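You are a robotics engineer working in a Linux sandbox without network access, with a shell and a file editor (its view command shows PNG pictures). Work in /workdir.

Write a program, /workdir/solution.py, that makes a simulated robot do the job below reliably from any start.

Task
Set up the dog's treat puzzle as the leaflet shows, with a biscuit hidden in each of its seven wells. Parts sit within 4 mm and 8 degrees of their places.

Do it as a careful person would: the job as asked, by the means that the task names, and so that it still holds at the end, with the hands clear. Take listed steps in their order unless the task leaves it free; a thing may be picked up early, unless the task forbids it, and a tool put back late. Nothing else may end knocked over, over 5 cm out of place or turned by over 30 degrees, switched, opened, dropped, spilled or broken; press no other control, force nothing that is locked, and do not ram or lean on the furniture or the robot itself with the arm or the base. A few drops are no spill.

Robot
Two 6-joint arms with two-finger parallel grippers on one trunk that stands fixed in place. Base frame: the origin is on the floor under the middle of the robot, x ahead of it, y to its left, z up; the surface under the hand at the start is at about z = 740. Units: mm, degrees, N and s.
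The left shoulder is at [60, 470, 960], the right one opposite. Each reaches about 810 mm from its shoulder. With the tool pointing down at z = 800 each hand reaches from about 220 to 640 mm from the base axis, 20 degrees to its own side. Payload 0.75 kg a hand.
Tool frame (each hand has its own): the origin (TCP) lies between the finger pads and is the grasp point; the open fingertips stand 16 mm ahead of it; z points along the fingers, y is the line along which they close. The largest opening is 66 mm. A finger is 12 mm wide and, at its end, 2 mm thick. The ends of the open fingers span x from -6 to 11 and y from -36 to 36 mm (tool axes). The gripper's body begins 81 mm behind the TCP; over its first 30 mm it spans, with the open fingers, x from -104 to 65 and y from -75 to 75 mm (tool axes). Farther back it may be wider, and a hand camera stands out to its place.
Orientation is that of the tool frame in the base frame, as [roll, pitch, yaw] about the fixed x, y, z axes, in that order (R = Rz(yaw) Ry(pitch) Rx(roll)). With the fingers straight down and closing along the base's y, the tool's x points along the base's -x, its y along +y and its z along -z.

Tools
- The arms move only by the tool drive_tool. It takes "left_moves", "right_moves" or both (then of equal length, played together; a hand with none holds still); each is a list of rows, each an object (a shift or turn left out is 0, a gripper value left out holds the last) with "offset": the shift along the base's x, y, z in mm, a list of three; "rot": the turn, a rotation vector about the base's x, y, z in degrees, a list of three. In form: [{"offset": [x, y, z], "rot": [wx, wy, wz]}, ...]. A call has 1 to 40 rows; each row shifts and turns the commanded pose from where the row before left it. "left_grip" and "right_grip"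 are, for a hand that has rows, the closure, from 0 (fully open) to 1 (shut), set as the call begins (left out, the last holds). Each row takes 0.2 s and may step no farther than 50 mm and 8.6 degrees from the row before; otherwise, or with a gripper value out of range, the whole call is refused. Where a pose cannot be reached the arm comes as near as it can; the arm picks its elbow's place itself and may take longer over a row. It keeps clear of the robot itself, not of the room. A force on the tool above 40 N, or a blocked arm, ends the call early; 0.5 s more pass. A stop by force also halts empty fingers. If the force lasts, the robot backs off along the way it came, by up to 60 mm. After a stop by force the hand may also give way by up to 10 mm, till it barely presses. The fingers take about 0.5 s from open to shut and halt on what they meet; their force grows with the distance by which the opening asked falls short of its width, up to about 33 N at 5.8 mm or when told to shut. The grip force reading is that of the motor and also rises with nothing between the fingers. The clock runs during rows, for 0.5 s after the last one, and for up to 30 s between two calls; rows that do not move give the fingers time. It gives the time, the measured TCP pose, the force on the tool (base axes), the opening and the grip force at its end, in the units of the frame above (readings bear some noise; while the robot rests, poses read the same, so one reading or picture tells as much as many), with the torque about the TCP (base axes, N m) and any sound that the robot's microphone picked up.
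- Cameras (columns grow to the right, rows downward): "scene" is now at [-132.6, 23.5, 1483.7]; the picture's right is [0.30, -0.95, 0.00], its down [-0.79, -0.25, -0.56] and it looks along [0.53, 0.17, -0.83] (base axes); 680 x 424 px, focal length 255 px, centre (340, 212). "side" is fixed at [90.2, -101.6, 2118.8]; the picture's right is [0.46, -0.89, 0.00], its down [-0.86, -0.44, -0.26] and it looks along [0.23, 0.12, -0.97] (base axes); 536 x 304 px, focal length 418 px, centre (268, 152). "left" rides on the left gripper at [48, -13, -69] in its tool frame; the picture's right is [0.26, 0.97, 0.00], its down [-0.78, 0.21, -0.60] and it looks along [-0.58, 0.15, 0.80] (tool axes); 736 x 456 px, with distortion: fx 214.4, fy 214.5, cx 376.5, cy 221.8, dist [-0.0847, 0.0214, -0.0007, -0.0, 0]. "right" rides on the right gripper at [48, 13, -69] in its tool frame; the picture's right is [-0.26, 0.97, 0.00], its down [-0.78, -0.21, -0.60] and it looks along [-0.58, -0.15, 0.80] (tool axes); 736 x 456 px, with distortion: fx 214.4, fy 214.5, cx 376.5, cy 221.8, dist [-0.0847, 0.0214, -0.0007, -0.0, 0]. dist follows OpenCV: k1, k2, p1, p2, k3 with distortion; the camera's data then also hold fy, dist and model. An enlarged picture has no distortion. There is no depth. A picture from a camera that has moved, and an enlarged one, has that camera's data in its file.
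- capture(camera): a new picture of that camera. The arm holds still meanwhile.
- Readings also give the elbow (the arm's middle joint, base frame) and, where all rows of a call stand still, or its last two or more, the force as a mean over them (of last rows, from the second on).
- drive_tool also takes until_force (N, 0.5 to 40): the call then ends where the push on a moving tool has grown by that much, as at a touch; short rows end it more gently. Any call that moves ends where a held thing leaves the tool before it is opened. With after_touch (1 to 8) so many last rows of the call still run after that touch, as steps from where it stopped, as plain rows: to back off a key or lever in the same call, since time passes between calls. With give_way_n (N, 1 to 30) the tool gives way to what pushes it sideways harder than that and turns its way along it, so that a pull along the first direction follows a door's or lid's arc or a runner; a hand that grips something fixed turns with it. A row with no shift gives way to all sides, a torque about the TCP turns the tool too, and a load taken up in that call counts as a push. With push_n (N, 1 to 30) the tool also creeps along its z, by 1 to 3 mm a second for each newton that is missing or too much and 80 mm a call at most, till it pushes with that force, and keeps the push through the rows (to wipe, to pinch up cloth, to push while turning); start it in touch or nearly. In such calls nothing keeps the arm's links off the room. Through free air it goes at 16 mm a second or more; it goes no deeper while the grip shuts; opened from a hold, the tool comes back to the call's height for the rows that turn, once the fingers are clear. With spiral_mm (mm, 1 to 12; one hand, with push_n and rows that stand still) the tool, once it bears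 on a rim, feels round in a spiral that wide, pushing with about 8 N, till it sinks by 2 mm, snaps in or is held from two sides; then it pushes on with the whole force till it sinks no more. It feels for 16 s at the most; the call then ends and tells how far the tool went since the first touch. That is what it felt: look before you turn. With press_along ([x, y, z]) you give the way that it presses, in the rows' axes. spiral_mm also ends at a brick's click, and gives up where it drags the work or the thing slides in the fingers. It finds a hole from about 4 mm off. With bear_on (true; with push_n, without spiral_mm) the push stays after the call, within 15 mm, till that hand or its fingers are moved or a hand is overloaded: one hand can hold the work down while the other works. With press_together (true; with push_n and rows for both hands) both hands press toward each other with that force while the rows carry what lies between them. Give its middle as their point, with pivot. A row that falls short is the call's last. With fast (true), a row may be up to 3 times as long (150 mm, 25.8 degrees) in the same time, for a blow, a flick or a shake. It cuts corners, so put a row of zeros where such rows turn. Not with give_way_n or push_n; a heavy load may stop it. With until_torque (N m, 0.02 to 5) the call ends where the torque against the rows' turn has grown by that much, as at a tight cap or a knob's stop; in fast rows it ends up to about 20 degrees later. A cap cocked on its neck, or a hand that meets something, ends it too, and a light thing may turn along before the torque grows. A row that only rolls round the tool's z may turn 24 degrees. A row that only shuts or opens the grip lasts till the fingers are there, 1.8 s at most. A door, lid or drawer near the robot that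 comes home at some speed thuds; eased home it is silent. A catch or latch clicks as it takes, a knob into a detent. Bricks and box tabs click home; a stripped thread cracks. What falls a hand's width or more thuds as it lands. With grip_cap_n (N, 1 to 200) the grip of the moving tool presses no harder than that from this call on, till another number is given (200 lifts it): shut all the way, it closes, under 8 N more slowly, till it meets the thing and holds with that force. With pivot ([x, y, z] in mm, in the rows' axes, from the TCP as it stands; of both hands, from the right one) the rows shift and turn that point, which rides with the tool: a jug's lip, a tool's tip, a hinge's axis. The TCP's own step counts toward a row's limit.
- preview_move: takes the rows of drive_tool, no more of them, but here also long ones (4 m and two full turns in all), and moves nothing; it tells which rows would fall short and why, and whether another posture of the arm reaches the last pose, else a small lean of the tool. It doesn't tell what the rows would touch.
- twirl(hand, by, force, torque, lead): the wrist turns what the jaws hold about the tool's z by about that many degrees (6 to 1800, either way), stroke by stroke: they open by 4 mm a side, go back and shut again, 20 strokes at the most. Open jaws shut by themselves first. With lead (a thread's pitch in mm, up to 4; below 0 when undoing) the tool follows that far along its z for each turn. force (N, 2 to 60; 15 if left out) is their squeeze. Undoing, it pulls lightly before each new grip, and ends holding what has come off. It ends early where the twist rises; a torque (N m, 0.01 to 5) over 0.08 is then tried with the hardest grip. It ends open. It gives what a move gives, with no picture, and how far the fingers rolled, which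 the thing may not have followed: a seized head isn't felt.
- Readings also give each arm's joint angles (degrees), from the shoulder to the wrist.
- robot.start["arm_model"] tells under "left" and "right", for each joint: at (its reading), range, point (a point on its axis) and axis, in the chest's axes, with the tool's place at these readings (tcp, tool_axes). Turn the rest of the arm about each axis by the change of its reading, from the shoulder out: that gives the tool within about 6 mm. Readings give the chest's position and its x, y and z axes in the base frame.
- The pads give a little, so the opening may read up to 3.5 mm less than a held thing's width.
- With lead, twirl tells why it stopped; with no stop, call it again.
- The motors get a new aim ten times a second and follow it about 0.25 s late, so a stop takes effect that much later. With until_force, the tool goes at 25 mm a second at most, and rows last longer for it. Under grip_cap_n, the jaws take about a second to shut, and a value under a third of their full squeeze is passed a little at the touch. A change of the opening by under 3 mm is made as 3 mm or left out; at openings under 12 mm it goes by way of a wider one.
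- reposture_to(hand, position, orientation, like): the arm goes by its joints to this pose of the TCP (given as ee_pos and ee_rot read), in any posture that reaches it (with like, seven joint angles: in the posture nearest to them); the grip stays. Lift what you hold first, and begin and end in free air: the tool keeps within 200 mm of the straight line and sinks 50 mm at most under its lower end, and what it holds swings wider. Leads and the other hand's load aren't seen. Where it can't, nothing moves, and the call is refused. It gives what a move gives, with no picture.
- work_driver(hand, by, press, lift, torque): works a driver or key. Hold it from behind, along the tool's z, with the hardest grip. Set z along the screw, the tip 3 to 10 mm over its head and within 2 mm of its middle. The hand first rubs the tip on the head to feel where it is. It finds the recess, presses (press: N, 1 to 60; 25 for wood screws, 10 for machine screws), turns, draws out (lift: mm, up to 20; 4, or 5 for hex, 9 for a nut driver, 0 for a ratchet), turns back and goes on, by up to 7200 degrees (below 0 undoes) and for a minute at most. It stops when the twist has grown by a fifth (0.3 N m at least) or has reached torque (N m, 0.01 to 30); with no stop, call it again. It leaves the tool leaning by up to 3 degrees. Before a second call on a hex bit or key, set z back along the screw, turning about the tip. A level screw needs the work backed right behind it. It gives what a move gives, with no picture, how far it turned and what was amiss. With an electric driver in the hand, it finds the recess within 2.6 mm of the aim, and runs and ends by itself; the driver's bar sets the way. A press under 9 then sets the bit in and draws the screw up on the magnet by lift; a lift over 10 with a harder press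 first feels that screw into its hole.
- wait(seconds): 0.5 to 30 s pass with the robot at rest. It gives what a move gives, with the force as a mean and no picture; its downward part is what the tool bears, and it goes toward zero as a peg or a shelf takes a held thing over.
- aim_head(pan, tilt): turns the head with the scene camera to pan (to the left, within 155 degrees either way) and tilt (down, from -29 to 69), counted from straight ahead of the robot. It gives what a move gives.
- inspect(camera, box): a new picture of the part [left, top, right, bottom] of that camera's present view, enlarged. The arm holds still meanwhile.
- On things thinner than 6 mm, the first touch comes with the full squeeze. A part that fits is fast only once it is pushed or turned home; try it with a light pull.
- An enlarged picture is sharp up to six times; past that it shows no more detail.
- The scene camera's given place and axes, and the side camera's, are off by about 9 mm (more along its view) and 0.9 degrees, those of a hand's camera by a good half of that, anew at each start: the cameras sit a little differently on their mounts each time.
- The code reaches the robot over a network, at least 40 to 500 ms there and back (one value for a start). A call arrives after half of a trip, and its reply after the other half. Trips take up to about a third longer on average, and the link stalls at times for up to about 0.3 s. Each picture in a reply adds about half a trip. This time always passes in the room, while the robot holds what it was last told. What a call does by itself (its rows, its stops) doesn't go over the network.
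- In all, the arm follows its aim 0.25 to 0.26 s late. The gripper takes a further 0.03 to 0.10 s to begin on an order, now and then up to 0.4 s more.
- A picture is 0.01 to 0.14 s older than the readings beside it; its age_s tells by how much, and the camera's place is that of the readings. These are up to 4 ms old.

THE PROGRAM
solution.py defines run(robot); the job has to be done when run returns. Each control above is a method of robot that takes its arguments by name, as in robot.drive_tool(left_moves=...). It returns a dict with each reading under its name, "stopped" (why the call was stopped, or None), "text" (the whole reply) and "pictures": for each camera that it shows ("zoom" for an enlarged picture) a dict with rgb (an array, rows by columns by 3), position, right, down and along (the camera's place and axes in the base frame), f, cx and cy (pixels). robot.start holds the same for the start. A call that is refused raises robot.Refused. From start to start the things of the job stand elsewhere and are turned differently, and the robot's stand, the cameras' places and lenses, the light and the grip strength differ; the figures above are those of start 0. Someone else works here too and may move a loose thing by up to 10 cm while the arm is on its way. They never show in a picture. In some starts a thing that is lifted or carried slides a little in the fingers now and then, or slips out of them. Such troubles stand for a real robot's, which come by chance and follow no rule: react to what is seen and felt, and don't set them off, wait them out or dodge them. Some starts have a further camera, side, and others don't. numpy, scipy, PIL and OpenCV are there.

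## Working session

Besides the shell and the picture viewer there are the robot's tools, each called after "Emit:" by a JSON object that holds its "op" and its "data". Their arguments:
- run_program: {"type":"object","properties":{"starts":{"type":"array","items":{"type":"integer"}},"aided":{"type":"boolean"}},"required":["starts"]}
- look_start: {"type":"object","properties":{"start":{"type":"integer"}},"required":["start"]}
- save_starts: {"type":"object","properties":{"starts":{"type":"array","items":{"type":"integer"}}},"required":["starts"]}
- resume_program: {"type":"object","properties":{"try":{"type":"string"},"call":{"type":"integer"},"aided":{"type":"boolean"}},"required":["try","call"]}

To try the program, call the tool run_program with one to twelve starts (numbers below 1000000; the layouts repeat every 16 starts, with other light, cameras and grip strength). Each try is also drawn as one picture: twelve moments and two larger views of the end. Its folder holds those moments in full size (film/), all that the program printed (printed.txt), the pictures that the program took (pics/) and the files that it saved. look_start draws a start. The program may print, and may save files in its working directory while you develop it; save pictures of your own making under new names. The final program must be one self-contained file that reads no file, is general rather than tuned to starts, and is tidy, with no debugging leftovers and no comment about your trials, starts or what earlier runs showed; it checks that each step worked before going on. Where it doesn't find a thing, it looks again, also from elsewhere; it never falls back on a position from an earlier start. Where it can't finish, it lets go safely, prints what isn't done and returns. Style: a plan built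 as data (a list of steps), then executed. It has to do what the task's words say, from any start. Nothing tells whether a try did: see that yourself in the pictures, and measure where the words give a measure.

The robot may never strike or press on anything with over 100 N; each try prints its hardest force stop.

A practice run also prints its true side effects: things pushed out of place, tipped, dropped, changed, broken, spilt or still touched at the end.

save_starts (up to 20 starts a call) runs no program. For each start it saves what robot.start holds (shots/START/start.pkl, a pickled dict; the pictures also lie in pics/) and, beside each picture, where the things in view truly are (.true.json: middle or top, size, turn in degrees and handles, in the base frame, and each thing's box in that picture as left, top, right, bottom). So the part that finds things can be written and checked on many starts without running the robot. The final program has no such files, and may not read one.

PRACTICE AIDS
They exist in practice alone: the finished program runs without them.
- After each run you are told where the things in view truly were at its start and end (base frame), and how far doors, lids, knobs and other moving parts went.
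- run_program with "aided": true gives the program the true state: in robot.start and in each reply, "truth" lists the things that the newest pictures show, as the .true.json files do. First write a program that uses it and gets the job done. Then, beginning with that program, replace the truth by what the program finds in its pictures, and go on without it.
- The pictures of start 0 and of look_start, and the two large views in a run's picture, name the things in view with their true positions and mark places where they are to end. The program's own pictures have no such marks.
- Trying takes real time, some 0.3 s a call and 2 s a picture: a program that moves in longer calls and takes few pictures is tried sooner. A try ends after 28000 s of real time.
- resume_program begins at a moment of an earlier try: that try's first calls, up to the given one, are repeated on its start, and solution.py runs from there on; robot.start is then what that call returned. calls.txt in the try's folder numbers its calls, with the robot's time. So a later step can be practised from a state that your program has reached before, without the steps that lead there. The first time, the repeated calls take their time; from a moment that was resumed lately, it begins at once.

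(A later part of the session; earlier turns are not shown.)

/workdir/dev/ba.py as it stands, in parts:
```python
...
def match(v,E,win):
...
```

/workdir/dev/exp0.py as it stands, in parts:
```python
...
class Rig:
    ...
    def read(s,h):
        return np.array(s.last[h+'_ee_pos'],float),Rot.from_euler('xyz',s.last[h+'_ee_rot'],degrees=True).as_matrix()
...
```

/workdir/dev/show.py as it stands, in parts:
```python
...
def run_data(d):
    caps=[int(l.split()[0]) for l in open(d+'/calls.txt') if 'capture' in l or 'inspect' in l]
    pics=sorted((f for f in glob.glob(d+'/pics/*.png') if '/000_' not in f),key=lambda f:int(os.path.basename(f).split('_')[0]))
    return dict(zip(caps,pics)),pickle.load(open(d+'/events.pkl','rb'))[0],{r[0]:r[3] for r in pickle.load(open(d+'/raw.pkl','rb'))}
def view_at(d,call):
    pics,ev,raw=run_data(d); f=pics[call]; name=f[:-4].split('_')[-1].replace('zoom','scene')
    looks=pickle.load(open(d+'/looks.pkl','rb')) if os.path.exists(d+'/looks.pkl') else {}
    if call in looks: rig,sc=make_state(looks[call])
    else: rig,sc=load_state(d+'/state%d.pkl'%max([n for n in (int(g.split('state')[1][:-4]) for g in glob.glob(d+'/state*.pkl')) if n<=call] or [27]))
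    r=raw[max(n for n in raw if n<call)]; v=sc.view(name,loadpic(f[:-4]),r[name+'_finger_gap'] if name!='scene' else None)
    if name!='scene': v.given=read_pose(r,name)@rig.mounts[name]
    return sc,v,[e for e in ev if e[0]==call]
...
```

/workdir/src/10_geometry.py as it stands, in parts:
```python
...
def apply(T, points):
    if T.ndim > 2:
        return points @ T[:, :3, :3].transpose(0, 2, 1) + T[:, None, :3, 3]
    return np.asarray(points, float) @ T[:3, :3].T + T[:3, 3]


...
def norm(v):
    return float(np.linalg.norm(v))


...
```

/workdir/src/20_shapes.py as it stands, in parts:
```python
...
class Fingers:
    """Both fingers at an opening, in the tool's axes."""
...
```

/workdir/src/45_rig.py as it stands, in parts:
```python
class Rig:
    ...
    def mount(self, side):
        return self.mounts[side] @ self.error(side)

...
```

```bash
cd /workdir && cat src/60_planner.py; cat build.sh; cat dev/hook.py; cat dev/show.py; cat dev/summ.py; cat dev/state.py; cat dev/t3.py
```

```text
# ---------------------------------------------------------------- choosing grips and ways

AZIMUTHS = np.arange(0, 360, 10)
JOINT_LOW, JOINT_HIGH = np.array([-150, -60, 32, -100, 15, -130]), np.array([150, 70, 150, 100, 115, 130])


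@dataclass(frozen=True)
class Grip:
    """One way to hold a shape, from any azimuth in its axes or only from those listed."""

    tilt: float
    height: float       # of the fingers' ends
    width: float
    force: float
    azimuths: tuple = ()
    beyond: float = 0.0     # how far the ends reach past the shape's axis
    penalty: float = 0.0

    @property
    def wide(self):
        return min(self.width + 17, FULL_GAP)

    @property
    def loose(self):
        return self.width + 7

    def tool(self, azimuth):
        ends = rot_z(azimuth) @ [self.beyond, 0, self.height + 0.06 * abs(self.tilt)]
        return pose(ends, tool_axes(azimuth, self.tilt)) @ pose(-Fingers.END)

    @property
    def costs(self):
        allowed = np.isin(AZIMUTHS, self.azimuths or AZIMUTHS)
        return np.where(allowed, self.penalty + (self.tilt / 25) ** 2, np.inf)


TILTS = (-20, -10, 0, 5, 10, 15, 20, 25, 30, 35, 40, 45, 50)
GRIPS = {BISCUIT: [Grip(tilt, 7.0, 26, 6) for tilt in TILTS],
         CUP: [Grip(tilt, 26.0, 40, 8) for tilt in TILTS],
         COVER: [Grip(tilt, 13.0, 20, 20) for tilt in TILTS],
         BONE: [Grip(tilt, 18.0, 12, 20, (90, 270), 0.16 * tilt) for tilt in TILTS if tilt <= 25]
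         + [Grip(tilt, 17.0, 48, 20, (0, 180), 0.0, 2.0) for tilt in TILTS]}


@lru_cache
def hand_points(gap):
    """Points all over the fingers, the camera and the front of the gripper's body, in the tool's axes."""
    points = []
    for solid in Fingers(gap).solids:
        ends = solid[np.array(list(itertools.combinations(range(len(solid)), 2)))]
        inner = np.vstack([solid, *np.linspace(ends[:, 0], ends[:, 1], 9)])
        points.append(distinct(inner, 5 if solid[:, 2].max() > 0 else 14, 60))
    body = np.mgrid[-108:70:9j, -80:80:8j, -77:-78:1j].reshape(3, -1).T
    side = np.mgrid[70:71:1j, -80:80:8j, -100:-160:3j].reshape(3, -1).T
    camera = np.mgrid[40:66:2j, -30:30:4j, -60:-61:1j].reshape(3, -1).T
    return np.vstack([*points, body, side, camera])


def strain(side, tools):
    """How awkward these poses are for the arm; infinite beyond its reach."""
    q = joints(side, tools)
    cost = 0.5 * (q[..., 5] / 80) ** 2 + 0.5 * (q[..., 3] / 50) ** 2
    cost += 1.5 * (np.clip(56 - q[..., 2], 0, None) / 16) ** 3 + (np.clip(35 - q[..., 4], 0, None) / 15) ** 2
    cost += (np.clip(q[..., 1] - 63, 0, None) / 4) ** 2
    return np.where(((q > JOINT_LOW) & (q < JOINT_HIGH)).all(-1), cost, np.inf)


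@dataclass
class Leg:
    """A part's way in one hand."""

    cost: float
    side: str
    grip: Grip
    azimuth: float      # of the grip, in the part's axes
    target: np.ndarray
    final: bool


class Planner:
    """A map of how high everything but one part stands, and the choices that follow from it."""

    MARGINS = ((1, 0, 8.0), (4, 2, 0.4), (10, 5, 0.12))     # sideways, upward, cost of each mm within them

    def __init__(self, scene, without=None):
        self.scene, self.places = scene, grid(*AREA, 2)
        local = apply(inv(scene.rig.board), at_height(self.places, TABLE))
        z = TABLE + np.maximum(MAT_HEIGHT * scene.mats, Board.height(local[..., 0], local[..., 1]))
        self.bare = (np.abs(local[..., :2]) > Board.HALF).any(2) & (self.places[..., 0] > scene.front)
        for part in scene.without(without):
            for points in (apply(part.pose, solid) for solid in part.shape.solids):
                under = footprint(points, 2)
                z[under], self.bare[under] = np.maximum(z[under], points[:, 2].max()), False
        if len(scene.leaflet):
            foot, slope, under = scene.leaflet[0], scene.leaflet[2] - scene.leaflet[0], footprint(scene.leaflet, 2)
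            z[under] = TABLE + slope[2] * np.clip((self.places[under] - foot[:2]) @ slope[:2] / norm(slope[:2]) ** 2, 0, 1)
            self.bare[under] = False
        self.maps = [cv2.dilate(np.float32(z), cv2.getStructuringElement(cv2.MORPH_ELLIPSE, (aside | 1,) * 2)) + up
                     for aside, up, _ in self.MARGINS]

    def depths(self, tools, points):
        """For each margin and each pose: how far the points sink into things."""
        points = apply(tools, points)
        at = cells(points, 2)
        return np.array([(heights[at] - points[..., 2]).max(1) for heights in self.maps])

    def costs(self, side, tools, gap):
        cost = strain(side, tools)
        near = np.isfinite(cost)
        if near.any():
            cost[near] += np.array(self.MARGINS)[:, 2] @ np.clip(self.depths(tools[near], hand_points(gap)), 0, 15)
        return cost

    def table(self, side, shape, T, taking):
        """The cost of each grip and azimuth for taking or leaving a part at this pose."""
        return np.array([self.costs(side, T @ grip.tool(AZIMUTHS), grip.wide if taking else grip.loose) for grip in GRIPS[shape]])

    def spots(self, part, nearby):
        """Flat free places, within both arms' reach or else nearby, with the cost of being cramped there."""
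        edge = grown(self.scene.mats, 3) & ~grown(self.scene.mats, -3)
        room = 2 * cv2.distanceTransform(np.uint8(self.bare & ~edge), cv2.DIST_L2, 5) - part.shape.radius
        cramped = (np.clip(22 - room, 0, None) / 10) ** 2
        far = np.max([np.linalg.norm(self.places - shoulder[:2], axis=2) for shoulder in SHOULDERS.values()], 0)
        remote = np.clip(far - 570, 0, None) / 40
        if nearby:
            nearer = part.centre + 60 * unit(min((shoulder - part.centre for shoulder in SHOULDERS.values()), key=norm))
            remote = np.linalg.norm(self.places - nearer[:2], axis=2) / 40
        ranked = self.places[room > 2][np.argsort((cramped + remote)[room > 2])[:20000]]
        return [(cramped[cells(place, 2)], pose(at_height(place, self.scene.floor(part.shape, place))))
                for place in distinct(ranked, 24, 12)]

    def route(self, part, target):
        """The first leg of the part's best way to the target: straight there, or to where it can be taken anew."""
        shape, count = part.shape, len(AZIMUTHS)
        own = np.array([grip.costs for grip in GRIPS[shape]])
        every = np.arange(count)
        alike = every[::shape.period * count // 360 or 1]

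        def turns(table, steps):
            return np.array([np.roll(table, -k, 1) for k in steps])

        def leg(side, costs, steps, place, final):
            k, row, column = np.unravel_index(costs.argmin(), costs.shape)
            return Leg(costs.min(), side, GRIPS[shape][row], AZIMUTHS[column], spun(place, AZIMUTHS[steps[k]]), final)

        take = {side: own + self.table(side, shape, part.pose, True) for side in SHOULDERS}
        leave = {side: turns(self.table(side, shape, target, False), alike) for side in SHOULDERS}
        legs = [leg(side, take[side] + leave[side], alike, target, True) for side in SHOULDERS]
        for nearby, good_enough in ((False, 2.5), (True, 14)):
            for cramped, spot in self.spots(part, nearby) if min(leg.cost for leg in legs) > good_enough else ():
                there = {side: turns(self.table(side, shape, spot, True), every) for side in SHOULDERS}
                onward = np.min([(there[side] + own + leave[side].min(0)).min((1, 2)) for side in SHOULDERS], 0)
                extra = cramped + 2 + np.minimum(onward, 20)
                legs += [leg(side, take[side] + there[side] + extra[:, None, None], every, spot, False) for side in SHOULDERS]
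        return min(legs, key=lambda leg: leg.cost)

    def way(self, side, start, goal, points, least):
        """Up, across and down: stretches of poses that keep the points clear of everything, and so high on a long way."""
        ends = joints(side, np.array([start, goal]))
        share = np.linspace(0, 1, int(np.abs(ends[1] - ends[0]).max()) + 3)
        level = forward(side, ends[0] + share[:, None] * (ends[1] - ends[0]))
        level[:, 2, 3] = start[2, 3] + share * (goal[2, 3] - start[2, 3])
        inward = unit((SHOULDERS[side] - level[:, :3, 3]) * (1, 1, 0)) * np.sin(np.pi * share)[:, None]
        least = TABLE + least * (norm((goal - start)[:2, 3]) > 60) - (points @ level[:, 2, :3].T).min()
        ways = []
        for bend in (0, 60, 120):
            across = pose(bend * inward) @ level
            height = max((across[:, 2, 3] + self.depths(across, points)[-1]).max() + 10, least)
            across[:, 2, 3] = np.maximum(across[:, 2, 3], height)
            ways.append((height + 0.5 * bend, across))
        across = min(ways, key=lambda way: way[0])[1]
        return line(start, across[0]), across, line(across[-1], goal)

#!/bin/bash
# build.sh final | build.sh dev [PICK] [RESUME]
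cd /workdir
cat src/*.py > solution.py
if [ "$1" != final ]; then printf '\nPICK = %s\nRESUME = %s\n' "${2:-None}" "${3:-None}" >> solution.py; cat ${EXTRA:-} dev/hook.py >> solution.py; fi
python3 -c "import ast;ast.parse(open('/workdir/solution.py').read())"


# ================================================================ DEV HOOK
import pickle, time, copy, os, traceback
np.set_printoptions(precision=1, suppress=True, linewidth=200)
DEV = dict(calls=0, truth=None, events=[], ctl=[], t=0.0, file=None)
def _log(*a):
    if DEV['file'] is None: DEV['file'] = open('dev.txt', 'w')
    print(f"[{DEV['calls']}]", *a, file=DEV['file'], flush=True)
class _Robot:
    def __init__(self, robot):
        self._r, self.start, self.Refused = robot, robot.start, robot.Refused
    def __getattr__(self, name):
        f = getattr(self._r, name)
        def call(**kw):
            DEV['calls'] += 1
            r = f(**kw)
            if 'time_s' in r and name != 'capture': DEV.setdefault('raw', []).append((DEV['calls'], name, kw, {k: v for k, v in r.items() if k not in ('pictures', 'truth')}))
            if r.get('truth'): DEV['truth'] = r['truth']
            DEV['t'] = r.get('time_s', DEV['t']); DEV['reply'] = r
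            if r.get('stopped') or 'reach' in r['text'] or 'sound' in r['text'].lower() or 'heard' in r['text'].lower(): _log('REPLY', name, r.get('stopped'), r['text'][:400].replace('\n', ' | '))
            return r
        return call
def _kind(t): return [k for k in ('biscuit', 'blue', 'red', 'yellow', 'bone', 'green', 'orange', 'board', '') if k in t['name']][0]
def _true(scene, part):
    tr = DEV['truth'] or []
    b = [t for t in tr if _kind(t) == 'board']
    if b: DEV['B'] = pose(b[0]['centre'][:2] + [740], rot_z(b[0]['yaw']))
    c = [t for t in tr if _kind(t) == part.kind]
    if not c or 'B' not in DEV: return ''
    mine = apply(inv(scene.rig.board) @ part.pose, UP * part.shape.height / 2)
    t = min(c, key=lambda t: norm(apply(inv(DEV['B']), t['centre']) - mine))
    return f"true {apply(inv(DEV['B']), t['centre']) - UP * part.shape.height / 2} tilt {t['tilt']}" + (f" yaw {wrap(t['yaw'] - yaw_of(DEV['B']), 180):.0f}" if part.shape.period else '')
def _desc(scene, part):
    T = inv(scene.rig.board) @ part.pose
    return f"{part.kind} {part.score:.2f} at {T[:3, 3]} lean {lean_of(T):.1f} yaw {wrap(yaw_of(T), 180):.1f}"
def _wrap(cls, name):
    def deco(g):
        f = getattr(cls, name)
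        setattr(cls, name, lambda self, *a, **k: g(f, self, *a, **k))
    return deco
@_wrap(Scene, 'view')
def _(f, self, *a, **k):
    v = f(self, *a, **k); v.call = DEV['calls']; return v
@_wrap(Scene, 'track')
def _(f, self, view, *a, **k):
    p = f(self, view, *a, **k); _log('  track', _desc(self, p), _true(self, p))
    DEV['events'].append((view.call, view.name, p.kind, inv(self.rig.camera(view)) @ p.pose, p.score)); return p
@_wrap(Scene, 'find')
def _(f, self, view, *a, **k):
    F = f(self, view, *a, **k)
    for p in F:
        DEV['events'].append((view.call, view.name, p.kind, inv(self.rig.camera(view)) @ p.pose, p.score))
        if view.name != 'scene': _log('  found', _desc(self, p), _true(self, p))
    return F
@_wrap(Scene, 'sight_board')
def _(f, self, view, *a, **k):
    before = inv(self.rig.camera(view)) @ self.rig.board
    B = f(self, view, *a, **k)
    if B is None: _log('  board NOT SEEN', DEV['bfit'])
    else:
        T = inv(self.rig.camera(view)) @ B; DEV['events'].append((view.call, view.name, 'board', T, 1))
        _log('  board', DEV['bfit'], 'off', motion_of(inv(before) @ T) / np.repeat([DEG, 1], 3), 'rest', motion_of(inv(self.rig.board) @ B) / np.repeat([DEG, 1], 3))
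    return B
@_wrap(Arm, 'move')
def _(f, self, goal, *a, **k):
    d0 = difference(goal, self.tool); f(self, goal, *a, **k)
    _log('  move', self.side, d0, '->', difference(self.tool, goal), 'F', np.array(DEV['reply'][self.side + '_wrist_force']))
@_wrap(Arm, 'follow')
def _(f, self, *s, **k):
    f(self, *s, **k); _log('  follow', self.side, s[-1][-1][:3, 3], '->', difference(self.tool, s[-1][-1]), 'q', self.q.round())
@_wrap(Arm, 'drive')
def _(f, self, s, *a, **k):
    before = (self.q, self.aim.copy(), self.way.copy(), self.trim.copy()); f(self, s, *a, **k)
    DEV['ctl'].append((DEV['calls'], self.side, *before, s[-1][-1], self.q, self.aim.copy(), self.way.copy(), k.get('free', True), len(s)))
@_wrap(Arm, 'set_gap')
def _(f, self, gap, **k):
    t = self.tool; f(self, gap, **k); _log('  gap', gap, '->', self.gap, 'force', DEV['reply'][self.side + '_gripper_force'], 'moved', difference(self.tool, t)[:3])
@_wrap(Arm, 'reposture')
def _(f, self, T):
    f(self, T); _log('reposture', self.aim - self.q, DEV['reply']['text'][:200].replace('\n', ' | '))
@_wrap(Job, 'take')
def _(f, self, part, leg, *a):
    _log('TAKE', _desc(self.scene, part), leg.side, 'tilt', leg.grip.tilt, f'cost {leg.cost:.1f}', 'final', leg.final); r = f(self, part, leg, *a)
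    _log('TOOK', r and (r.side, r.grip.tilt, int(r.azimuth), round(float(r.cost), 1), r.final)); return r
@_wrap(Job, 'fit')
def _(f, self, *a):
    n = DEV['calls']; r = f(self, *a); _log('FIT', self.load.part.kind, r, DEV['calls'] - n); return r
@_wrap(Job, 'sight_seat')
def _(f, self, view, board, part, *a):
    f(self, view, board, part, *a); _log('SEAT', part.kind, None if part.seat is None else part.seat[:2, 3])
@_wrap(Job, 'review')
def _(f, self):
    f(self); _log('REVIEW', [str(s) for s in self.undone])
@_wrap(Setback, '__init__')
def _(f, self, *a):
    f(self, *a); _log('SETBACK', *a)
@_wrap(Tracker, 'search')
def _(f, self, *a, **k):
    r = f(self, *a, **k)
    if isinstance(self.shape, Board): DEV['bfit'] = f'{r.match:.2f}/{r.count}'
    return r
@_wrap(Job, 'survey')
def _(f, self, *a):
    f(self, *a); _log('SURVEY', len(self.scene.parts), 'front', self.scene.front, [(p.kind[:3], round(float(p.score), 2)) for p in self.scene.loose])
def _state(job):
    return dict(rig=job.rig.__dict__, scene={k: v for k, v in job.scene.__dict__.items() if k not in ('rig', 'parts')}, parts=[(p.kind, p.pose, p.score, p.seat) for p in job.scene.parts],
                arms={s: {k: v for k, v in a.__dict__.items() if k not in ('robot', 'rig')} for s, a in job.arms.items()}, out=job.out and job.out.side, calls=DEV['calls'])
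def _stepper(name):
    @_wrap(Job, name)
    def _(f, self, step):
        pickle.dump(_state(self), open(f"state{DEV['calls']}.pkl", 'wb'))
        _log('STEP', self.plan.index(step), step, f"t {DEV['t']:.0f} cpu {time.process_time():.0f} real {time.time() - DEV['t0']:.0f}"); return f(self, step)
_stepper('put'); _stepper('slide')
_run = run
def run(robot):
    DEV['t0'] = time.time()
    if RESUME:
        st = pickle.load(open(RESUME, 'rb')); DEV['calls'] = st['calls']
        def init(self, robot, plan):
            self.robot, self.plan, self.load, self.rig = robot, plan, None, Rig.__new__(Rig); self.rig.__dict__.update(st['rig']); self.scene = Scene(self.rig); self.scene.__dict__.update(st['scene'])
            self.scene.parts = [Part(*p) for p in st['parts']]; self.arms = {s: Arm.__new__(Arm) for s in SHOULDERS}
            for s, a in self.arms.items(): a.__dict__.update(st['arms'][s], robot=robot, rig=self.rig)
            self.out, self.uncalibrated = st['out'] and self.arms[st['out']], []
        Job.__init__, Job.prepare = init, lambda self: None
        stock = Job.take_stock
        def first(self): Job.take_stock = stock
        Job.take_stock = first
    if PICK is not None:
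        plan2 = [s for i, s in enumerate(leaflet_plan()) if i in PICK]; globals()['leaflet_plan'] = lambda: plan2
    try: _run(_Robot(robot))
    except Exception: _log(traceback.format_exc()); print(traceback.format_exc()[-600:])
    _log('END', f"t {DEV['t']:.0f} cpu {time.process_time():.0f} real {time.time() - DEV['t0']:.0f}")
    pickle.dump(DEV.get('raw'), open('raw.pkl', 'wb'))
    pickle.dump((DEV['events'], DEV['ctl']), open('events.pkl', 'wb'))
"""show.py run:call ... -> pics/m1.png, crops round the last tracked part of each call"""
from state import *
import re
from functools import lru_cache
@lru_cache(4)
def run_data(d):
    caps=[int(l.split()[0]) for l in open(d+'/calls.txt') if 'capture' in l or 'inspect' in l]
    pics=sorted((f for f in glob.glob(d+'/pics/*.png') if '/000_' not in f),key=lambda f:int(os.path.basename(f).split('_')[0]))
    return dict(zip(caps,pics)),pickle.load(open(d+'/events.pkl','rb'))[0],{r[0]:r[3] for r in pickle.load(open(d+'/raw.pkl','rb'))}
def view_at(d,call):
    pics,ev,raw=run_data(d); f=pics[call]; name=f[:-4].split('_')[-1].replace('zoom','scene')
    looks=pickle.load(open(d+'/looks.pkl','rb')) if os.path.exists(d+'/looks.pkl') else {}
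    if call in looks: rig,sc=make_state(looks[call])
    else: rig,sc=load_state(d+'/state%d.pkl'%max([n for n in (int(g.split('state')[1][:-4]) for g in glob.glob(d+'/state*.pkl')) if n<=call] or [27]))
    r=raw[max(n for n in raw if n<call)]; v=sc.view(name,loadpic(f[:-4]),r[name+'_finger_gap'] if name!='scene' else None)
    if name!='scene': v.given=read_pose(r,name)@rig.mounts[name]
    return sc,v,[e for e in ev if e[0]==call]
if __name__=='__main__':
    ims=[]
    for a in sys.argv[1:]:
        d,call,*k=a.split(':'); d='runs/'+d; sc,v,ev=view_at(d,int(call)); ev=[e for e in ev if e[2]!='board']
        if k==['w'] or not ev: ims.append(cv2.resize(v.rgb[...,::-1],(484,300))[:,92:392].copy()); continue
        e=ev[int(k[0]) if k else -1]; ims.append(crop_fit(sc,v,Part(e[2],sc.rig.camera(v)@e[3],e[4])))
    montage(ims,min(len(ims),4),(300,300))
import sys,re
for d in sys.argv[1:]:
    L=open(d+'/dev.txt').read().split('\n'); out=[]; last=None
    for l in L:
        m=re.match(r"\[(\d+)\] (STEP (\d+) (\w+) (\w+)|END)",l)
        if m:
            if last and last[2]==m[3]: last[3]+=1; continue
            if last: out.append(f"{last[1]}{int(m[1])-last[0]}"+(f"x{last[3]}" if last[3]>1 else ''))
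            last=[int(m[1]),('>' if m[4]=='slide' else (m[5] or '')[:2]),m[3],1]
    print(d.split('/')[-1],' '.join(out),*[l for l in L if 'END' in l][-1:])
    for l in L:
        if re.search(r"SETBACK|NOT SEEN|TOOK None|Traceback|Error|NOTE|False \d|SEAT \w+ None|REVIEW \['|thud",l): print('    ',l[:150])
from lib import *
def make_state(st):
    rig=Rig.__new__(Rig); rig.__dict__.update(st['rig']); sc=Scene(rig); sc.__dict__.update(st['scene']); sc.parts=[Part(*p) for p in st['parts']]
    return rig,sc
def load_state(path): return make_state(pickle.load(open(path,'rb')))
from show import *
for a in sys.argv[1:]:
    d,call,k=a.split(':'); sc,v,ev=view_at('runs/'+d,int(call)); e=[e for e in ev if e[2]!='board'][int(k)]
    B=[b for b in ev if b[2]=='board']
    W=sc.rig.board@inv(B[0][3]) if B else sc.rig.camera(v)
    P=W@e[3]; tr=Tracker(v,Sheltered(KINDS[e[2]].shape,inv(sc.rig.board)@P),KINDS[e[2]].cues(v))
    fit=tr.refine(e[3],e[3],spread(.1,.1),(1,)); inside=v.silhouette(e[3],KINDS[e[2]].shape.clear,-1)&~tr.blocked
    lab=np.bincount(v.labels[inside],minlength=10)/inside.sum()
    print(a,e[2],f'{e[4]:.2f} match {fit.match:.2f}',fit.count,{n:round(float(x),2) for n,x in zip(TINTS,lab) if x>.03},np.median(v.tint[inside],0),sc.casts[v.name])
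```

```bash
cd /workdir && cat dev/lib.py; ls runs; python3 dev/summ.py runs/013_start?
```

```text
import glob,pickle,json,sys,os,time
for _f in sorted(glob.glob('/workdir/src/*.py')): exec(compile(open(_f).read(),_f,'exec'))
np.set_printoptions(precision=2,suppress=True,linewidth=170)
def loadpic(path):
    c=json.load(open(path+'.json')); c['rgb']=cv2.imread(path+'.png')[...,::-1].copy(); return c
def overlay(tr,T,im=None,col=(0,0,255)):
    im=tr.view.rgb[...,::-1].copy() if im is None else im
    for u in tr.edges(T)[1]: cv2.circle(im,tuple(np.round(u).astype(int)),1,col,-1)
    return im
def montage(ims,cols=2,size=(736,456),out='pics/m1.png'):
    ims=[cv2.resize(i,size,interpolation=cv2.INTER_AREA) for i in ims]; ims+=[ims[0]*0]*(-len(ims)%cols)
    cv2.imwrite('/workdir/'+out,np.vstack([np.hstack(ims[k:k+cols]) for k in range(0,len(ims),cols)]))
def truth(s):
    th={}
    for f in glob.glob(f'/workdir/shots/{s%16}/pics/*.true.json'):
        for t in json.load(open(f))['things']: th[(t['name'],tuple(t['centre']))]=t
    return list(th.values())
def true_board(s):
    t=[t for t in truth(s) if 'board' in t['name']][0]; return pose(t['centre'][:2]+[740],rot_z(t['yaw']))
def load_rig(s,st):
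    rig=Rig(st); rig.x,rig.P,rig.mounts,rig.tints=pickle.load(open('/workdir/dev/rigs.pkl','rb'))[s]; return rig
def kind_of(t):
    return [k for k in('biscuit','blue','red','yellow','bone','green','orange','board') if k in t['name']][0]
def tpose(t,W=np.eye(4)): return W@pose(t['centre'][:2]+[t['foot_top_z'][0]],rot_z(t['yaw'] or 0))
def crop_fit(sc,v,p,size=300,m=1.9,gamma=.8,extra=()):
    T=inv(sc.rig.camera(v))@p.pose; c=v.pixels(T,UP*p.shape.height/2); w=m*p.shape.radius*v.lens['f']/T[2,3]; k=size/2/w
    im=cv2.warpAffine(v.rgb[...,::-1].copy(),np.array([[k,0,size/2-k*c[0]],[0,k,size/2-k*c[1]]]),(size,size),flags=cv2.INTER_CUBIC); im=(255*(im/255.)**gamma).astype(np.uint8)
    for u in sc.tracker(v,p.kind,p.pose,[]).edges(T)[1]: cv2.circle(im,tuple(np.round((u-c)*k+size/2).astype(int)),1,(0,0,255),-1)
    cv2.putText(im,f'{p.kind} {p.score:.2f} t{lean_of(p.pose):.0f}',(4,16),0,.5,(255,0,0),2); return im
002_start0
003_start0
003_start1
003_start16
003_start17
003_start2
003_start3
003_start4
003_start5
003_start6
003_start7
004_start3
005_start7
006_start10
006_start11
006_start13
006_start14
006_start15
006_start20
006_start21
006_start9
007_start8
008_start9
009_start14
009_start4
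009_start9
010_start14
011_start14
012_start4
013_start0
013_start1
013_start2
013_start3
013_start4
013_start5
013_start6
013_start7
013_start0 bi16 bi15 bi17 bi14 bi14 bi17 bi19 bl30x2 >16 re16 >13 ye14 >19 ye2 >17 ye2 bo28x2 gr15 or17 or32x2 gr31x2 [391] END t 920 cpu 132 real 1141
     [236] SETBACK a yellow part is not in its place
     [249] TOOK None
     [255] SETBACK a yellow part is not in its place
     [268] TOOK None
     [385] SEAT green None
     [387] TOOK None
013_start1 bi15 bi15 bi14 bi18 bi17 bi18 bi131x8 bl30x2 >18 re36x2 >14 ye16 >20 ye2 bo29x2 gr17 or14 or15 gr34x2 [500] END t 1283 cpu 144 real 1543
     [136] FIT biscuit False 6
     [151] FIT biscuit False 2
     [166] FIT biscuit False 2
     [180] FIT biscuit False 2
     [201] FIT biscuit False 9
     [217] FIT biscuit False 4
     [232] FIT biscuit False 2
     [322] SEAT red None
     [326] SEAT red None
     [378] SETBACK a yellow part is not in its place
     [391] TOOK None
013_start2 bi19 bi30x2 bi17 bi87x6 bi70x5 bi36x2 bi21 bl16x2 >12 bl15 >17 re18x2 >20 ye15 >18 ye28 >17 ye27 >17 ye27x2 >17 ye37 [608] END t 1623 cpu 270 real 2040
     [107] SEAT biscuit None
     [121] SEAT biscuit None
     [140] FIT biscuit False 13
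     [159] FIT biscuit False 2
     [167] SETBACK a biscuit part is not where it was
     [180] TOOK None
     [183] SETBACK a biscuit part is not where it was
     [202] FIT biscuit False 2
     [210] SETBACK a biscuit part is not where it was
     [223] SETBACK a biscuit part is not where it was
     [263] FIT biscuit False 5
     [321] SEAT blue None
     [323] TOOK None
     [333] SEAT blue None
     [338] SEAT blue None
     [382] SEAT red None
     [385] TOOK None
     [427] SETBACK a yellow part is not in its place
     [440] SEAT yellow None
     [472] SETBACK a yellow part is not in its place
     [485] SEAT yellow None
     [516] SETBACK a yellow part is not in its place
     [529] SEAT yellow None
     [546] FIT yellow False 13
     [554] TOOK None
     [560] SETBACK a yellow part is not in its place
013_start3 bi28x2 bi30x2 bi15 bi15 bi16 bi16 bi17 bl18 >17 re27 >15 ye15 >17 ye2 >23 ye2 >17 ye2 bo35x2 gr16 or14 or16 gr18 [418] END t 1066 cpu 146 real 1316
     [262] SETBACK a yellow part is not in its place
     [275] TOOK None
     [287] SETBACK a yellow part is not in its place
     [300] TOOK None
     [306] SETBACK a yellow part is not in its place
     [319] TOOK None
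013_start4 bi17 bi72x5 bi18 bi48x5 bi20 bi122x10 [324] END t 721 cpu 169 real 912
     [63] SEAT biscuit None
     [77] SEAT biscuit None
     [95] FIT biscuit False 12
     [103] SETBACK a biscuit part is not where it was
     [116] TOOK None
     [138] TOOK None
     [140] SETBACK a biscuit part is not where it was
     [153] SETBACK a biscuit part is not where it was
     [168] TOOK None
     [204] SETBACK a biscuit part is not where it was
     [217] SETBACK a biscuit part is not where it was
     [230] SETBACK a biscuit part is not where it was
     [243] SETBACK a biscuit part is not where it was
     [256] SETBACK a biscuit part is not where it was
     [269] SETBACK a biscuit part is not where it was
     [282] SETBACK a biscuit part is not where it was
     [295] SETBACK a biscuit part is not where it was
     [308] SETBACK a biscuit part is not where it was
     [321] SETBACK a biscuit part is not where it was
013_start5 bi16 bi15 bi19x2 bi30x2 bi32x2 bi51x3 bi16 bl17 >14 re55x3 >12 ye167x8 >12 bo85x2 gr15 or16 or34x2 gr19 [652] END t 1389 cpu 200 real 1831
     [61] TOOK None
     [170] FIT biscuit False 9
     [253] SEAT red None
     [255] SEAT red None
     [275] SEAT red None
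     [277] SEAT red None
     [318] SEAT yellow None
     [320] SEAT yellow None
     [332] SEAT yellow None
     [334] SEAT yellow None
     [374] SEAT yellow None
     [376] SEAT yellow None
     [390] SEAT yellow None
     [392] SEAT yellow None
     [404] SEAT yellow None
     [406] SEAT yellow None
     [420] SEAT yellow None
     [422] SEAT yellow None
     [436] SEAT yellow None
     [438] SEAT yellow None
     [547] FIT bone False 58
013_start6 bi16 bi72x4 bi15 bi14 bi17 bi15 bi18 bl30x2 >14 re14 >15 ye31x2 >17 ye14 >17 ye31x3 >17 ye25 >19 ye2 >18 ye2 >17 ye2 bo33x2 gr15 or132x10 [659] END t 1606 cpu 265 real 1905
     [75] FIT biscuit False 12
     [93] FIT biscuit False 5
     [304] SETBACK a yellow part is not in its place
     [317] SEAT yellow None
     [335] SETBACK a yellow part is not in its place
     [348] SEAT yellow None
     [354] FIT yellow False 2
     [362] SEAT yellow None
     [375] SEAT yellow None
     [377] TOOK None
     [383] SETBACK a yellow part is not in its place
     [396] SEAT yellow None
     [427] SETBACK a yellow part is not in its place
     [440] TOOK None
     [447] SETBACK a yellow part is not in its place
     [460] TOOK None
     [466] SETBACK a yellow part is not in its place
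     [479] TOOK None
     [534] SETBACK stopped in row 8 (left hand): the held thing left the tool; the commanded pose is now the measured one
     [547] SETBACK a orange part is not where it was
     [560] SETBACK a orange part is not where it was
     [573] SETBACK a orange part is not where it was
     [586] SETBACK a orange part is not where it was
     [599] SETBACK a orange part is not where it was
     [612] SETBACK a orange part is not where it was
     [635] FIT orange False 5
     [643] SETBACK a orange part is not where it was
     [656] SETBACK a orange part is not where it was
013_start7 bi17 bi14 bi33x2 bi16 bi16 bi15 bi18 bl18 >14 re14 >14 ye18x2 >19 ye2 bo30x2 gr15 or19 or18 gr54x3 [391] END t 1088 cpu 134 real 1346
     [70] FIT biscuit False 5
     [231] SEAT yellow None
     [234] TOOK None
     [242] SETBACK a yellow part is not in its place
     [255] TOOK None
     [350] FIT green False 7
```

```bash
cd /workdir && sed -n '/^\[12[0-9]\] STEP/,/^\[16[6-7]\] FIT/p' runs/013_start1/dev.txt | cut -c1-220 | head -80
```

```text
[124] STEP 6 put biscuit to (96.0, 46.0) t 329 cpu 48 real 410
[124] TAKE biscuit 0.66 at [ 323.6 -134.5    0.1] lean 0.0 yaw 88.7 right tilt 0 cost 2.3 final True
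[125]   follow right [ 316.9 -383.3  810.1] -> [ 0.7 -1.3 -0.  -0.3  0.4  0.2] q [ 18.   6. 137.  -0.  37.  16.]
[126]   found biscuit 0.69 at [ 338.9 -153.3   -0.9] lean 0.0 yaw 88.7 true [ 339.4 -152.9   -0.5] tilt 0
[127]   follow right [ 300.6 -397.   777.7] -> [-0.8 -0.5 -0.2  0.  -0.   0.1] q [ 17.  15. 135.  -1.  40.  -5.]
[128]   track biscuit 0.73 at [ 338.7 -152.7   -1.8] lean 0.1 yaw 88.7 true [ 339.4 -152.9   -0.5] tilt 0
[129]   move right [  1.4   0.7 -17.5   0.1   0.1  -0.1] -> [-1.4 -0.4 -0.8 -0.  -0.1 -0.5] F [-1.6 -0.5  3.5]
[130]   gap 0 -> 25.2 force 4.7 moved [ 0.2  0.4 -0.5]
[130] TOOK ('right', -10, 20, 2.3, True)
[131]   follow right [ 496.  -141.7  811.8] -> [-0.5 -0.5 -0.5  0.2  0.  -0. ] q [ 39.  53.  53.  -5.  80. -34.]
[132]   board 0.75/431 off [-0.1 -0.2  0.2  0.3  0.1 -0.2] rest [-0.1 -0.1  0.1  0.3  0.  -0.2]
[132]   track biscuit 0.88 at [92.5 50.2 53.3] lean 1.7 yaw -40.1 true [91.9 51.4 53.5] tilt 2
[133]   move right [ -2.6  -2.5 -20.7   1.2  -1.9   0.2] -> [ 2.7  3.5  4.4 -1.5  2.1  0.4] F [1.6 2.5 2. ]
[134]   move right [-2.7 -3.5 -4.4  1.5 -2.1 -0.4] -> [-1.2  0.6 -0.8 -2.5  3.1 -0.9] F [-10.2  -8.    1.1]
[135]   move right [ 1.2 -0.6  0.8  2.5 -3.1  0.9] -> [-1.1  0.5 -2.2 -2.6  3.2 -0.5] F [-10.7  -8.5   1.4]
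[136]   board 0.78/341 off [-0.  -0.2  0.1 -0.1 -0.  -0.4] rest [-0.  -0.2  0.  -0.  -0.  -0.3]
[136]   track biscuit 0.70 at [95.3 46.  30.8] lean 4.0 yaw -40.4 true [94.8 47.4 30.6] tilt 0
[136] FIT biscuit False 6
[137]   follow right [ 300.  -396.8  774.6] -> [ 0.1 -0.5 -0.5 -0.2  0.5 -0. ] q [ 17.  15. 135.  -1.  40.  -5.]
[138]   track biscuit 0.91 at [ 339.2 -154.2   14.9] lean 1.1 yaw 88.3 true [ 340.4 -153.    15.6] tilt 1
[139]   move right [ -0.1   0.5 -11.5   0.2  -0.5   0. ] -> [-1.6 -0.7  0.3 -0.1  0.4 -0.1] F [ 2.  -0.3  3. ]
[140]   move right [ 1.6  0.7 -5.8  0.1 -0.4  0.1] -> [-1.6 -0.9  0.7 -0.2  0.3  0.1] F [-2.  -0.4  7.7]
[141]   gap 33 -> 33.1 force 0.1 moved [ 0.7  0.4 -1. ]
[142]   follow right [ 299.1 -397.2  789.7] -> [ 3.1  0.7 -1.1  0.   0.1  0.2] q [ 17.  13. 135.  -1.  43.  -5.]
[142] STEP 6 put biscuit to (96.0, 46.0) t 374 cpu 52 real 461
[142] TAKE biscuit 0.69 at [ 339.5 -155.9   -1.5] lean 0.9 yaw 88.4 right tilt -10 cost 2.3 final True
[143]   follow right [ 299.  -397.8  808.1] -> [ 0.2  0.6  0.4  0.1 -0.2  0.2] q [ 17.   9. 134.  -0.  47.  -5.]
[144]   found biscuit 0.81 at [ 339.2 -155.7   -3.3] lean 0.0 yaw 88.6 true [ 340.3 -155.    -0.5] tilt 0
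[145]   follow right [ 298.9 -397.5  775.4] -> [-1.6  0.2 -0.2 -0.   0.6 -0. ] q [ 17.  15. 136.  -0.  40.  -5.]
[146]   track biscuit 0.80 at [ 339.4 -155.2   -3.1] lean 0.3 yaw 88.6 true [ 340.3 -155.    -0.5] tilt 0
[147]   move right [  2.2  -0.4 -16.5   0.3  -0.5   0. ] -> [-2.6 -2.5 -0.6 -0.2  0.3  0.3] F [-0.8  0.5  4. ]
[148]   move right [ 2.6  2.5  0.6  0.2 -0.3 -0.3] -> [-1.2 -0.8 -1.7 -0.3 -0.2  0.2] F [-1.3  0.1  3.2]
[149]   gap 0 -> 24.9 force 8.4 moved [ 0.8  0.6 -0.7]
[149] TOOK ('right', -10, 20, 2.5, True)
[150]   follow right [ 496.2 -141.6  811.8] -> [-0.1 -0.3 -2.  -0.3  0.1 -0. ] q [ 39.  54.  52.  -5.  81. -34.]
[151]   board 0.74/427 off [-0.1 -0.2  0.   0.2 -0.1 -0.4] rest [-0.1 -0.2  0.   0.2 -0.1 -0.4]
[151]   track biscuit 0.88 at [93.6 50.5 53.4] lean 2.2 yaw -40.0 true [92.9 51.4 54.5] tilt 2
[151] FIT biscuit False 2
[152]   follow right [ 299.  -397.9  771.8] -> [-0.9 -0.5  0.1 -0.3  0.1  0.2] q [ 17.  15. 136.  -1.  38.  -5.]
[153]   track biscuit 0.92 at [ 340.7 -157.4   14.9] lean 0.6 yaw 88.8 true [ 341.3 -156.    15.6] tilt 0
[154]   move right [  0.9   0.5 -12.8   0.3  -0.1  -0.2] -> [ 0.3 -0.6  0.5 -0.2 -0.3 -0.3] F [0.5 1.3 3.5]
[155]   move right [-0.3  0.6 -6.   0.2  0.3  0.3] -> [ 0.1 -0.1  2.  -0.2 -0.4 -0.3] F [ 1.1 -1.8 18.2]
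[156]   gap 33 -> 32.2 force 0.0 moved [ 0.8 -2.2  0.1]
[157]   follow right [ 299.9 -400.2  788.7] -> [-0.2  1.4 -0.4  0.2 -0.   0.6] q [ 17.  12. 136.  -1.  41.  -5.]
[157] STEP 6 put biscuit to (96.0, 46.0) t 411 cpu 54 real 501
[157] TAKE biscuit 0.81 at [ 340.3 -156.2   -1.5] lean 0.1 yaw 88.2 right tilt -10 cost 2.3 final True
[158]   follow right [ 298.5 -398.6  808.2] -> [ 0.2 -0.   0.8  0.1 -0.3 -0.2] q [ 17.   8. 135.  -0.  46.  -5.]
[159]   found biscuit 0.80 at [ 340.  -155.8   -3. ] lean 0.0 yaw 88.6 true [ 341.3 -155.    -0.5] tilt 0
[160]   follow right [ 298.8 -398.3  775.6] -> [-0.4  0.1 -1.2 -0.  -0.1 -0.2] q [ 17.  15. 136.  -1.  39.  -5.]
[161]   track biscuit 0.81 at [ 339.9 -155.5   -2.5] lean 0.3 yaw 88.6 true [ 341.3 -155.    -0.5] tilt 0
[162]   move right [  0.7  -0.1 -15.3   0.3   0.2   0.2] -> [-1.8 -0.8 -0.1 -0.4  0.  -0.1] F [-0.6  0.4  3.8]
[163]   move right [ 1.8  0.8  0.1  0.4 -0.   0.1] -> [-0.2  0.9 -0.8  0.  -0.4  0.4] F [0.9 0.7 2.5]
[164]   gap 0 -> 24.9 force 6.9 moved [-0.  -0.1 -0.5]
[164] TOOK ('right', -10, 20, 2.5, True)
[165]   follow right [ 496.3 -141.6  811.8] -> [-1.3 -0.4 -0.4  0.1  0.2 -0. ] q [ 39.  53.  52.  -5.  81. -34.]
[166]   board 0.77/429 off [-0.2 -0.1  0.1 -0.2 -0.2 -0.2] rest [-0.1 -0.1  0.  -0.1 -0.2 -0.2]
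[166]   track biscuit 0.87 at [93.8 49.2 53.7] lean 2.0 yaw -40.1 true [93.9 50.4 54.5] tilt 2
[166] FIT biscuit False 2
```

```bash
cd /workdir && cat > dev/t4.py <<'EOF'
"""pick z error vs grip height; seat stats"""
from show import *
num=r'\[\s*(-?[\d.]+)\s+(-?[\d.]+)\s+(-?[\d.]+)\s*\]'
pat=re.compile(r'\[(\d+)\]\s+track (\w+) ([\d.]+) at '+num+r' lean ([\d.]+) yaw (-?[\d.]+)(?: true '+num+r' tilt (\d+))?')
rows=[]
for d in sys.argv[1:]:
    L=open(d+'/dev.txt').read().split('\n'); pics,ev,raw=run_data(d)
    for i,l in enumerate(L):
        if 'TOOK (' not in l: continue
        side=l.split("'")[1]; tilt=int(l.split(',')[1])
        j=max(k for k in range(i) if pat.match(L[k])); m=pat.match(L[j])
        mv=[x for x in L[j:i] if ' move ' in x][-1]; res=np.array(mv.split('-> [')[1].split(']')[0].split(),float)
        k=[k for k in range(i,len(L)) if pat.match(L[k])]
        if not k or not m[9]: continue
        m2=pat.match(L[k[0]]); call=int(m2[1]); e=[e for e in ev if e[0]==call and e[2]!='board'][0]
        sc,v,_=view_at(d,call); held=sc.rig.mount(side)@e[3]; end=apply(inv(held),Fingers.END)
        nominal=GRIPS[KINDS[m[2]].shape][0].height+.06*abs(tilt)
        floor=round((float(m[11])+.5)/7)*7
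        rows.append((m[2],float(m[6])-float(m[11])-.5,res[2],end[2]-nominal,float(m[4])-float(m[9]),float(m[5])-float(m[10]),norm(end[:2]),tilt,float(m2[3])))
for kinds in (['biscuit'],['blue','red','yellow'],['bone'],['green','orange']):
    A=np.array([r[1:] for r in rows if r[0] in kinds and r[-1]>.5])
    print(kinds,len(A),'zerr,res,grip-nominal,dx,dy,off: mean',A.mean(0),'sd',A.std(0))
    X=np.c_[A[:,:2],np.ones(len(A))]; c=np.linalg.lstsq(X,A[:,2],rcond=None)[0]; print('  regress',c,'rest',(A[:,2]-X@c).std(),'min/max',A[:,2].min(),A[:,2].max())
EOF
python3 dev/t4.py runs/013_start?
```

```text
['biscuit'] 78 zerr,res,grip-nominal,dx,dy,off: mean [-0.75 -0.28 -0.77 -0.42  0.09  1.38  7.44  0.84] sd [ 1.85  1.03  1.97  1.15  1.73  0.81 11.87  0.07]
  regress [ 0.6   0.57 -0.15] rest 1.495474284743758 min/max -5.516360576116526 4.805289307485317
['blue', 'red', 'yellow'] 40 zerr,res,grip-nominal,dx,dy,off: mean [-0.03 -0.34 -0.07 -0.11  0.85  1.28 12.38  0.81] sd [ 1.9   1.24  1.45  0.9   1.37  0.8  10.9   0.12]
  regress [0.39 0.52 0.12] rest 0.9525979214226363 min/max -2.516265177613967 2.8939704624797056
['bone'] 7 zerr,res,grip-nominal,dx,dy,off: mean [-0.24 -0.66 -1.81 -0.19  0.11  1.59  4.29  0.58] sd [1.32 1.12 1.54 0.87 0.48 0.86 8.63 0.05]
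  regress [ 0.87  0.06 -1.56] rest 1.0147481773512312 min/max -3.9100627596593256 0.05737174786240473
['green', 'orange'] 26 zerr,res,grip-nominal,dx,dy,off: mean [-1.32 -0.59 -0.78 -0.12  1.2   1.13 17.88  0.74] sd [ 1.    0.81  6.05  1.05  1.01  0.69 12.95  0.08]
  regress [1.3  1.15 1.61] rest 5.800804658391808 min/max -5.365430409371829 28.143053916067156
```

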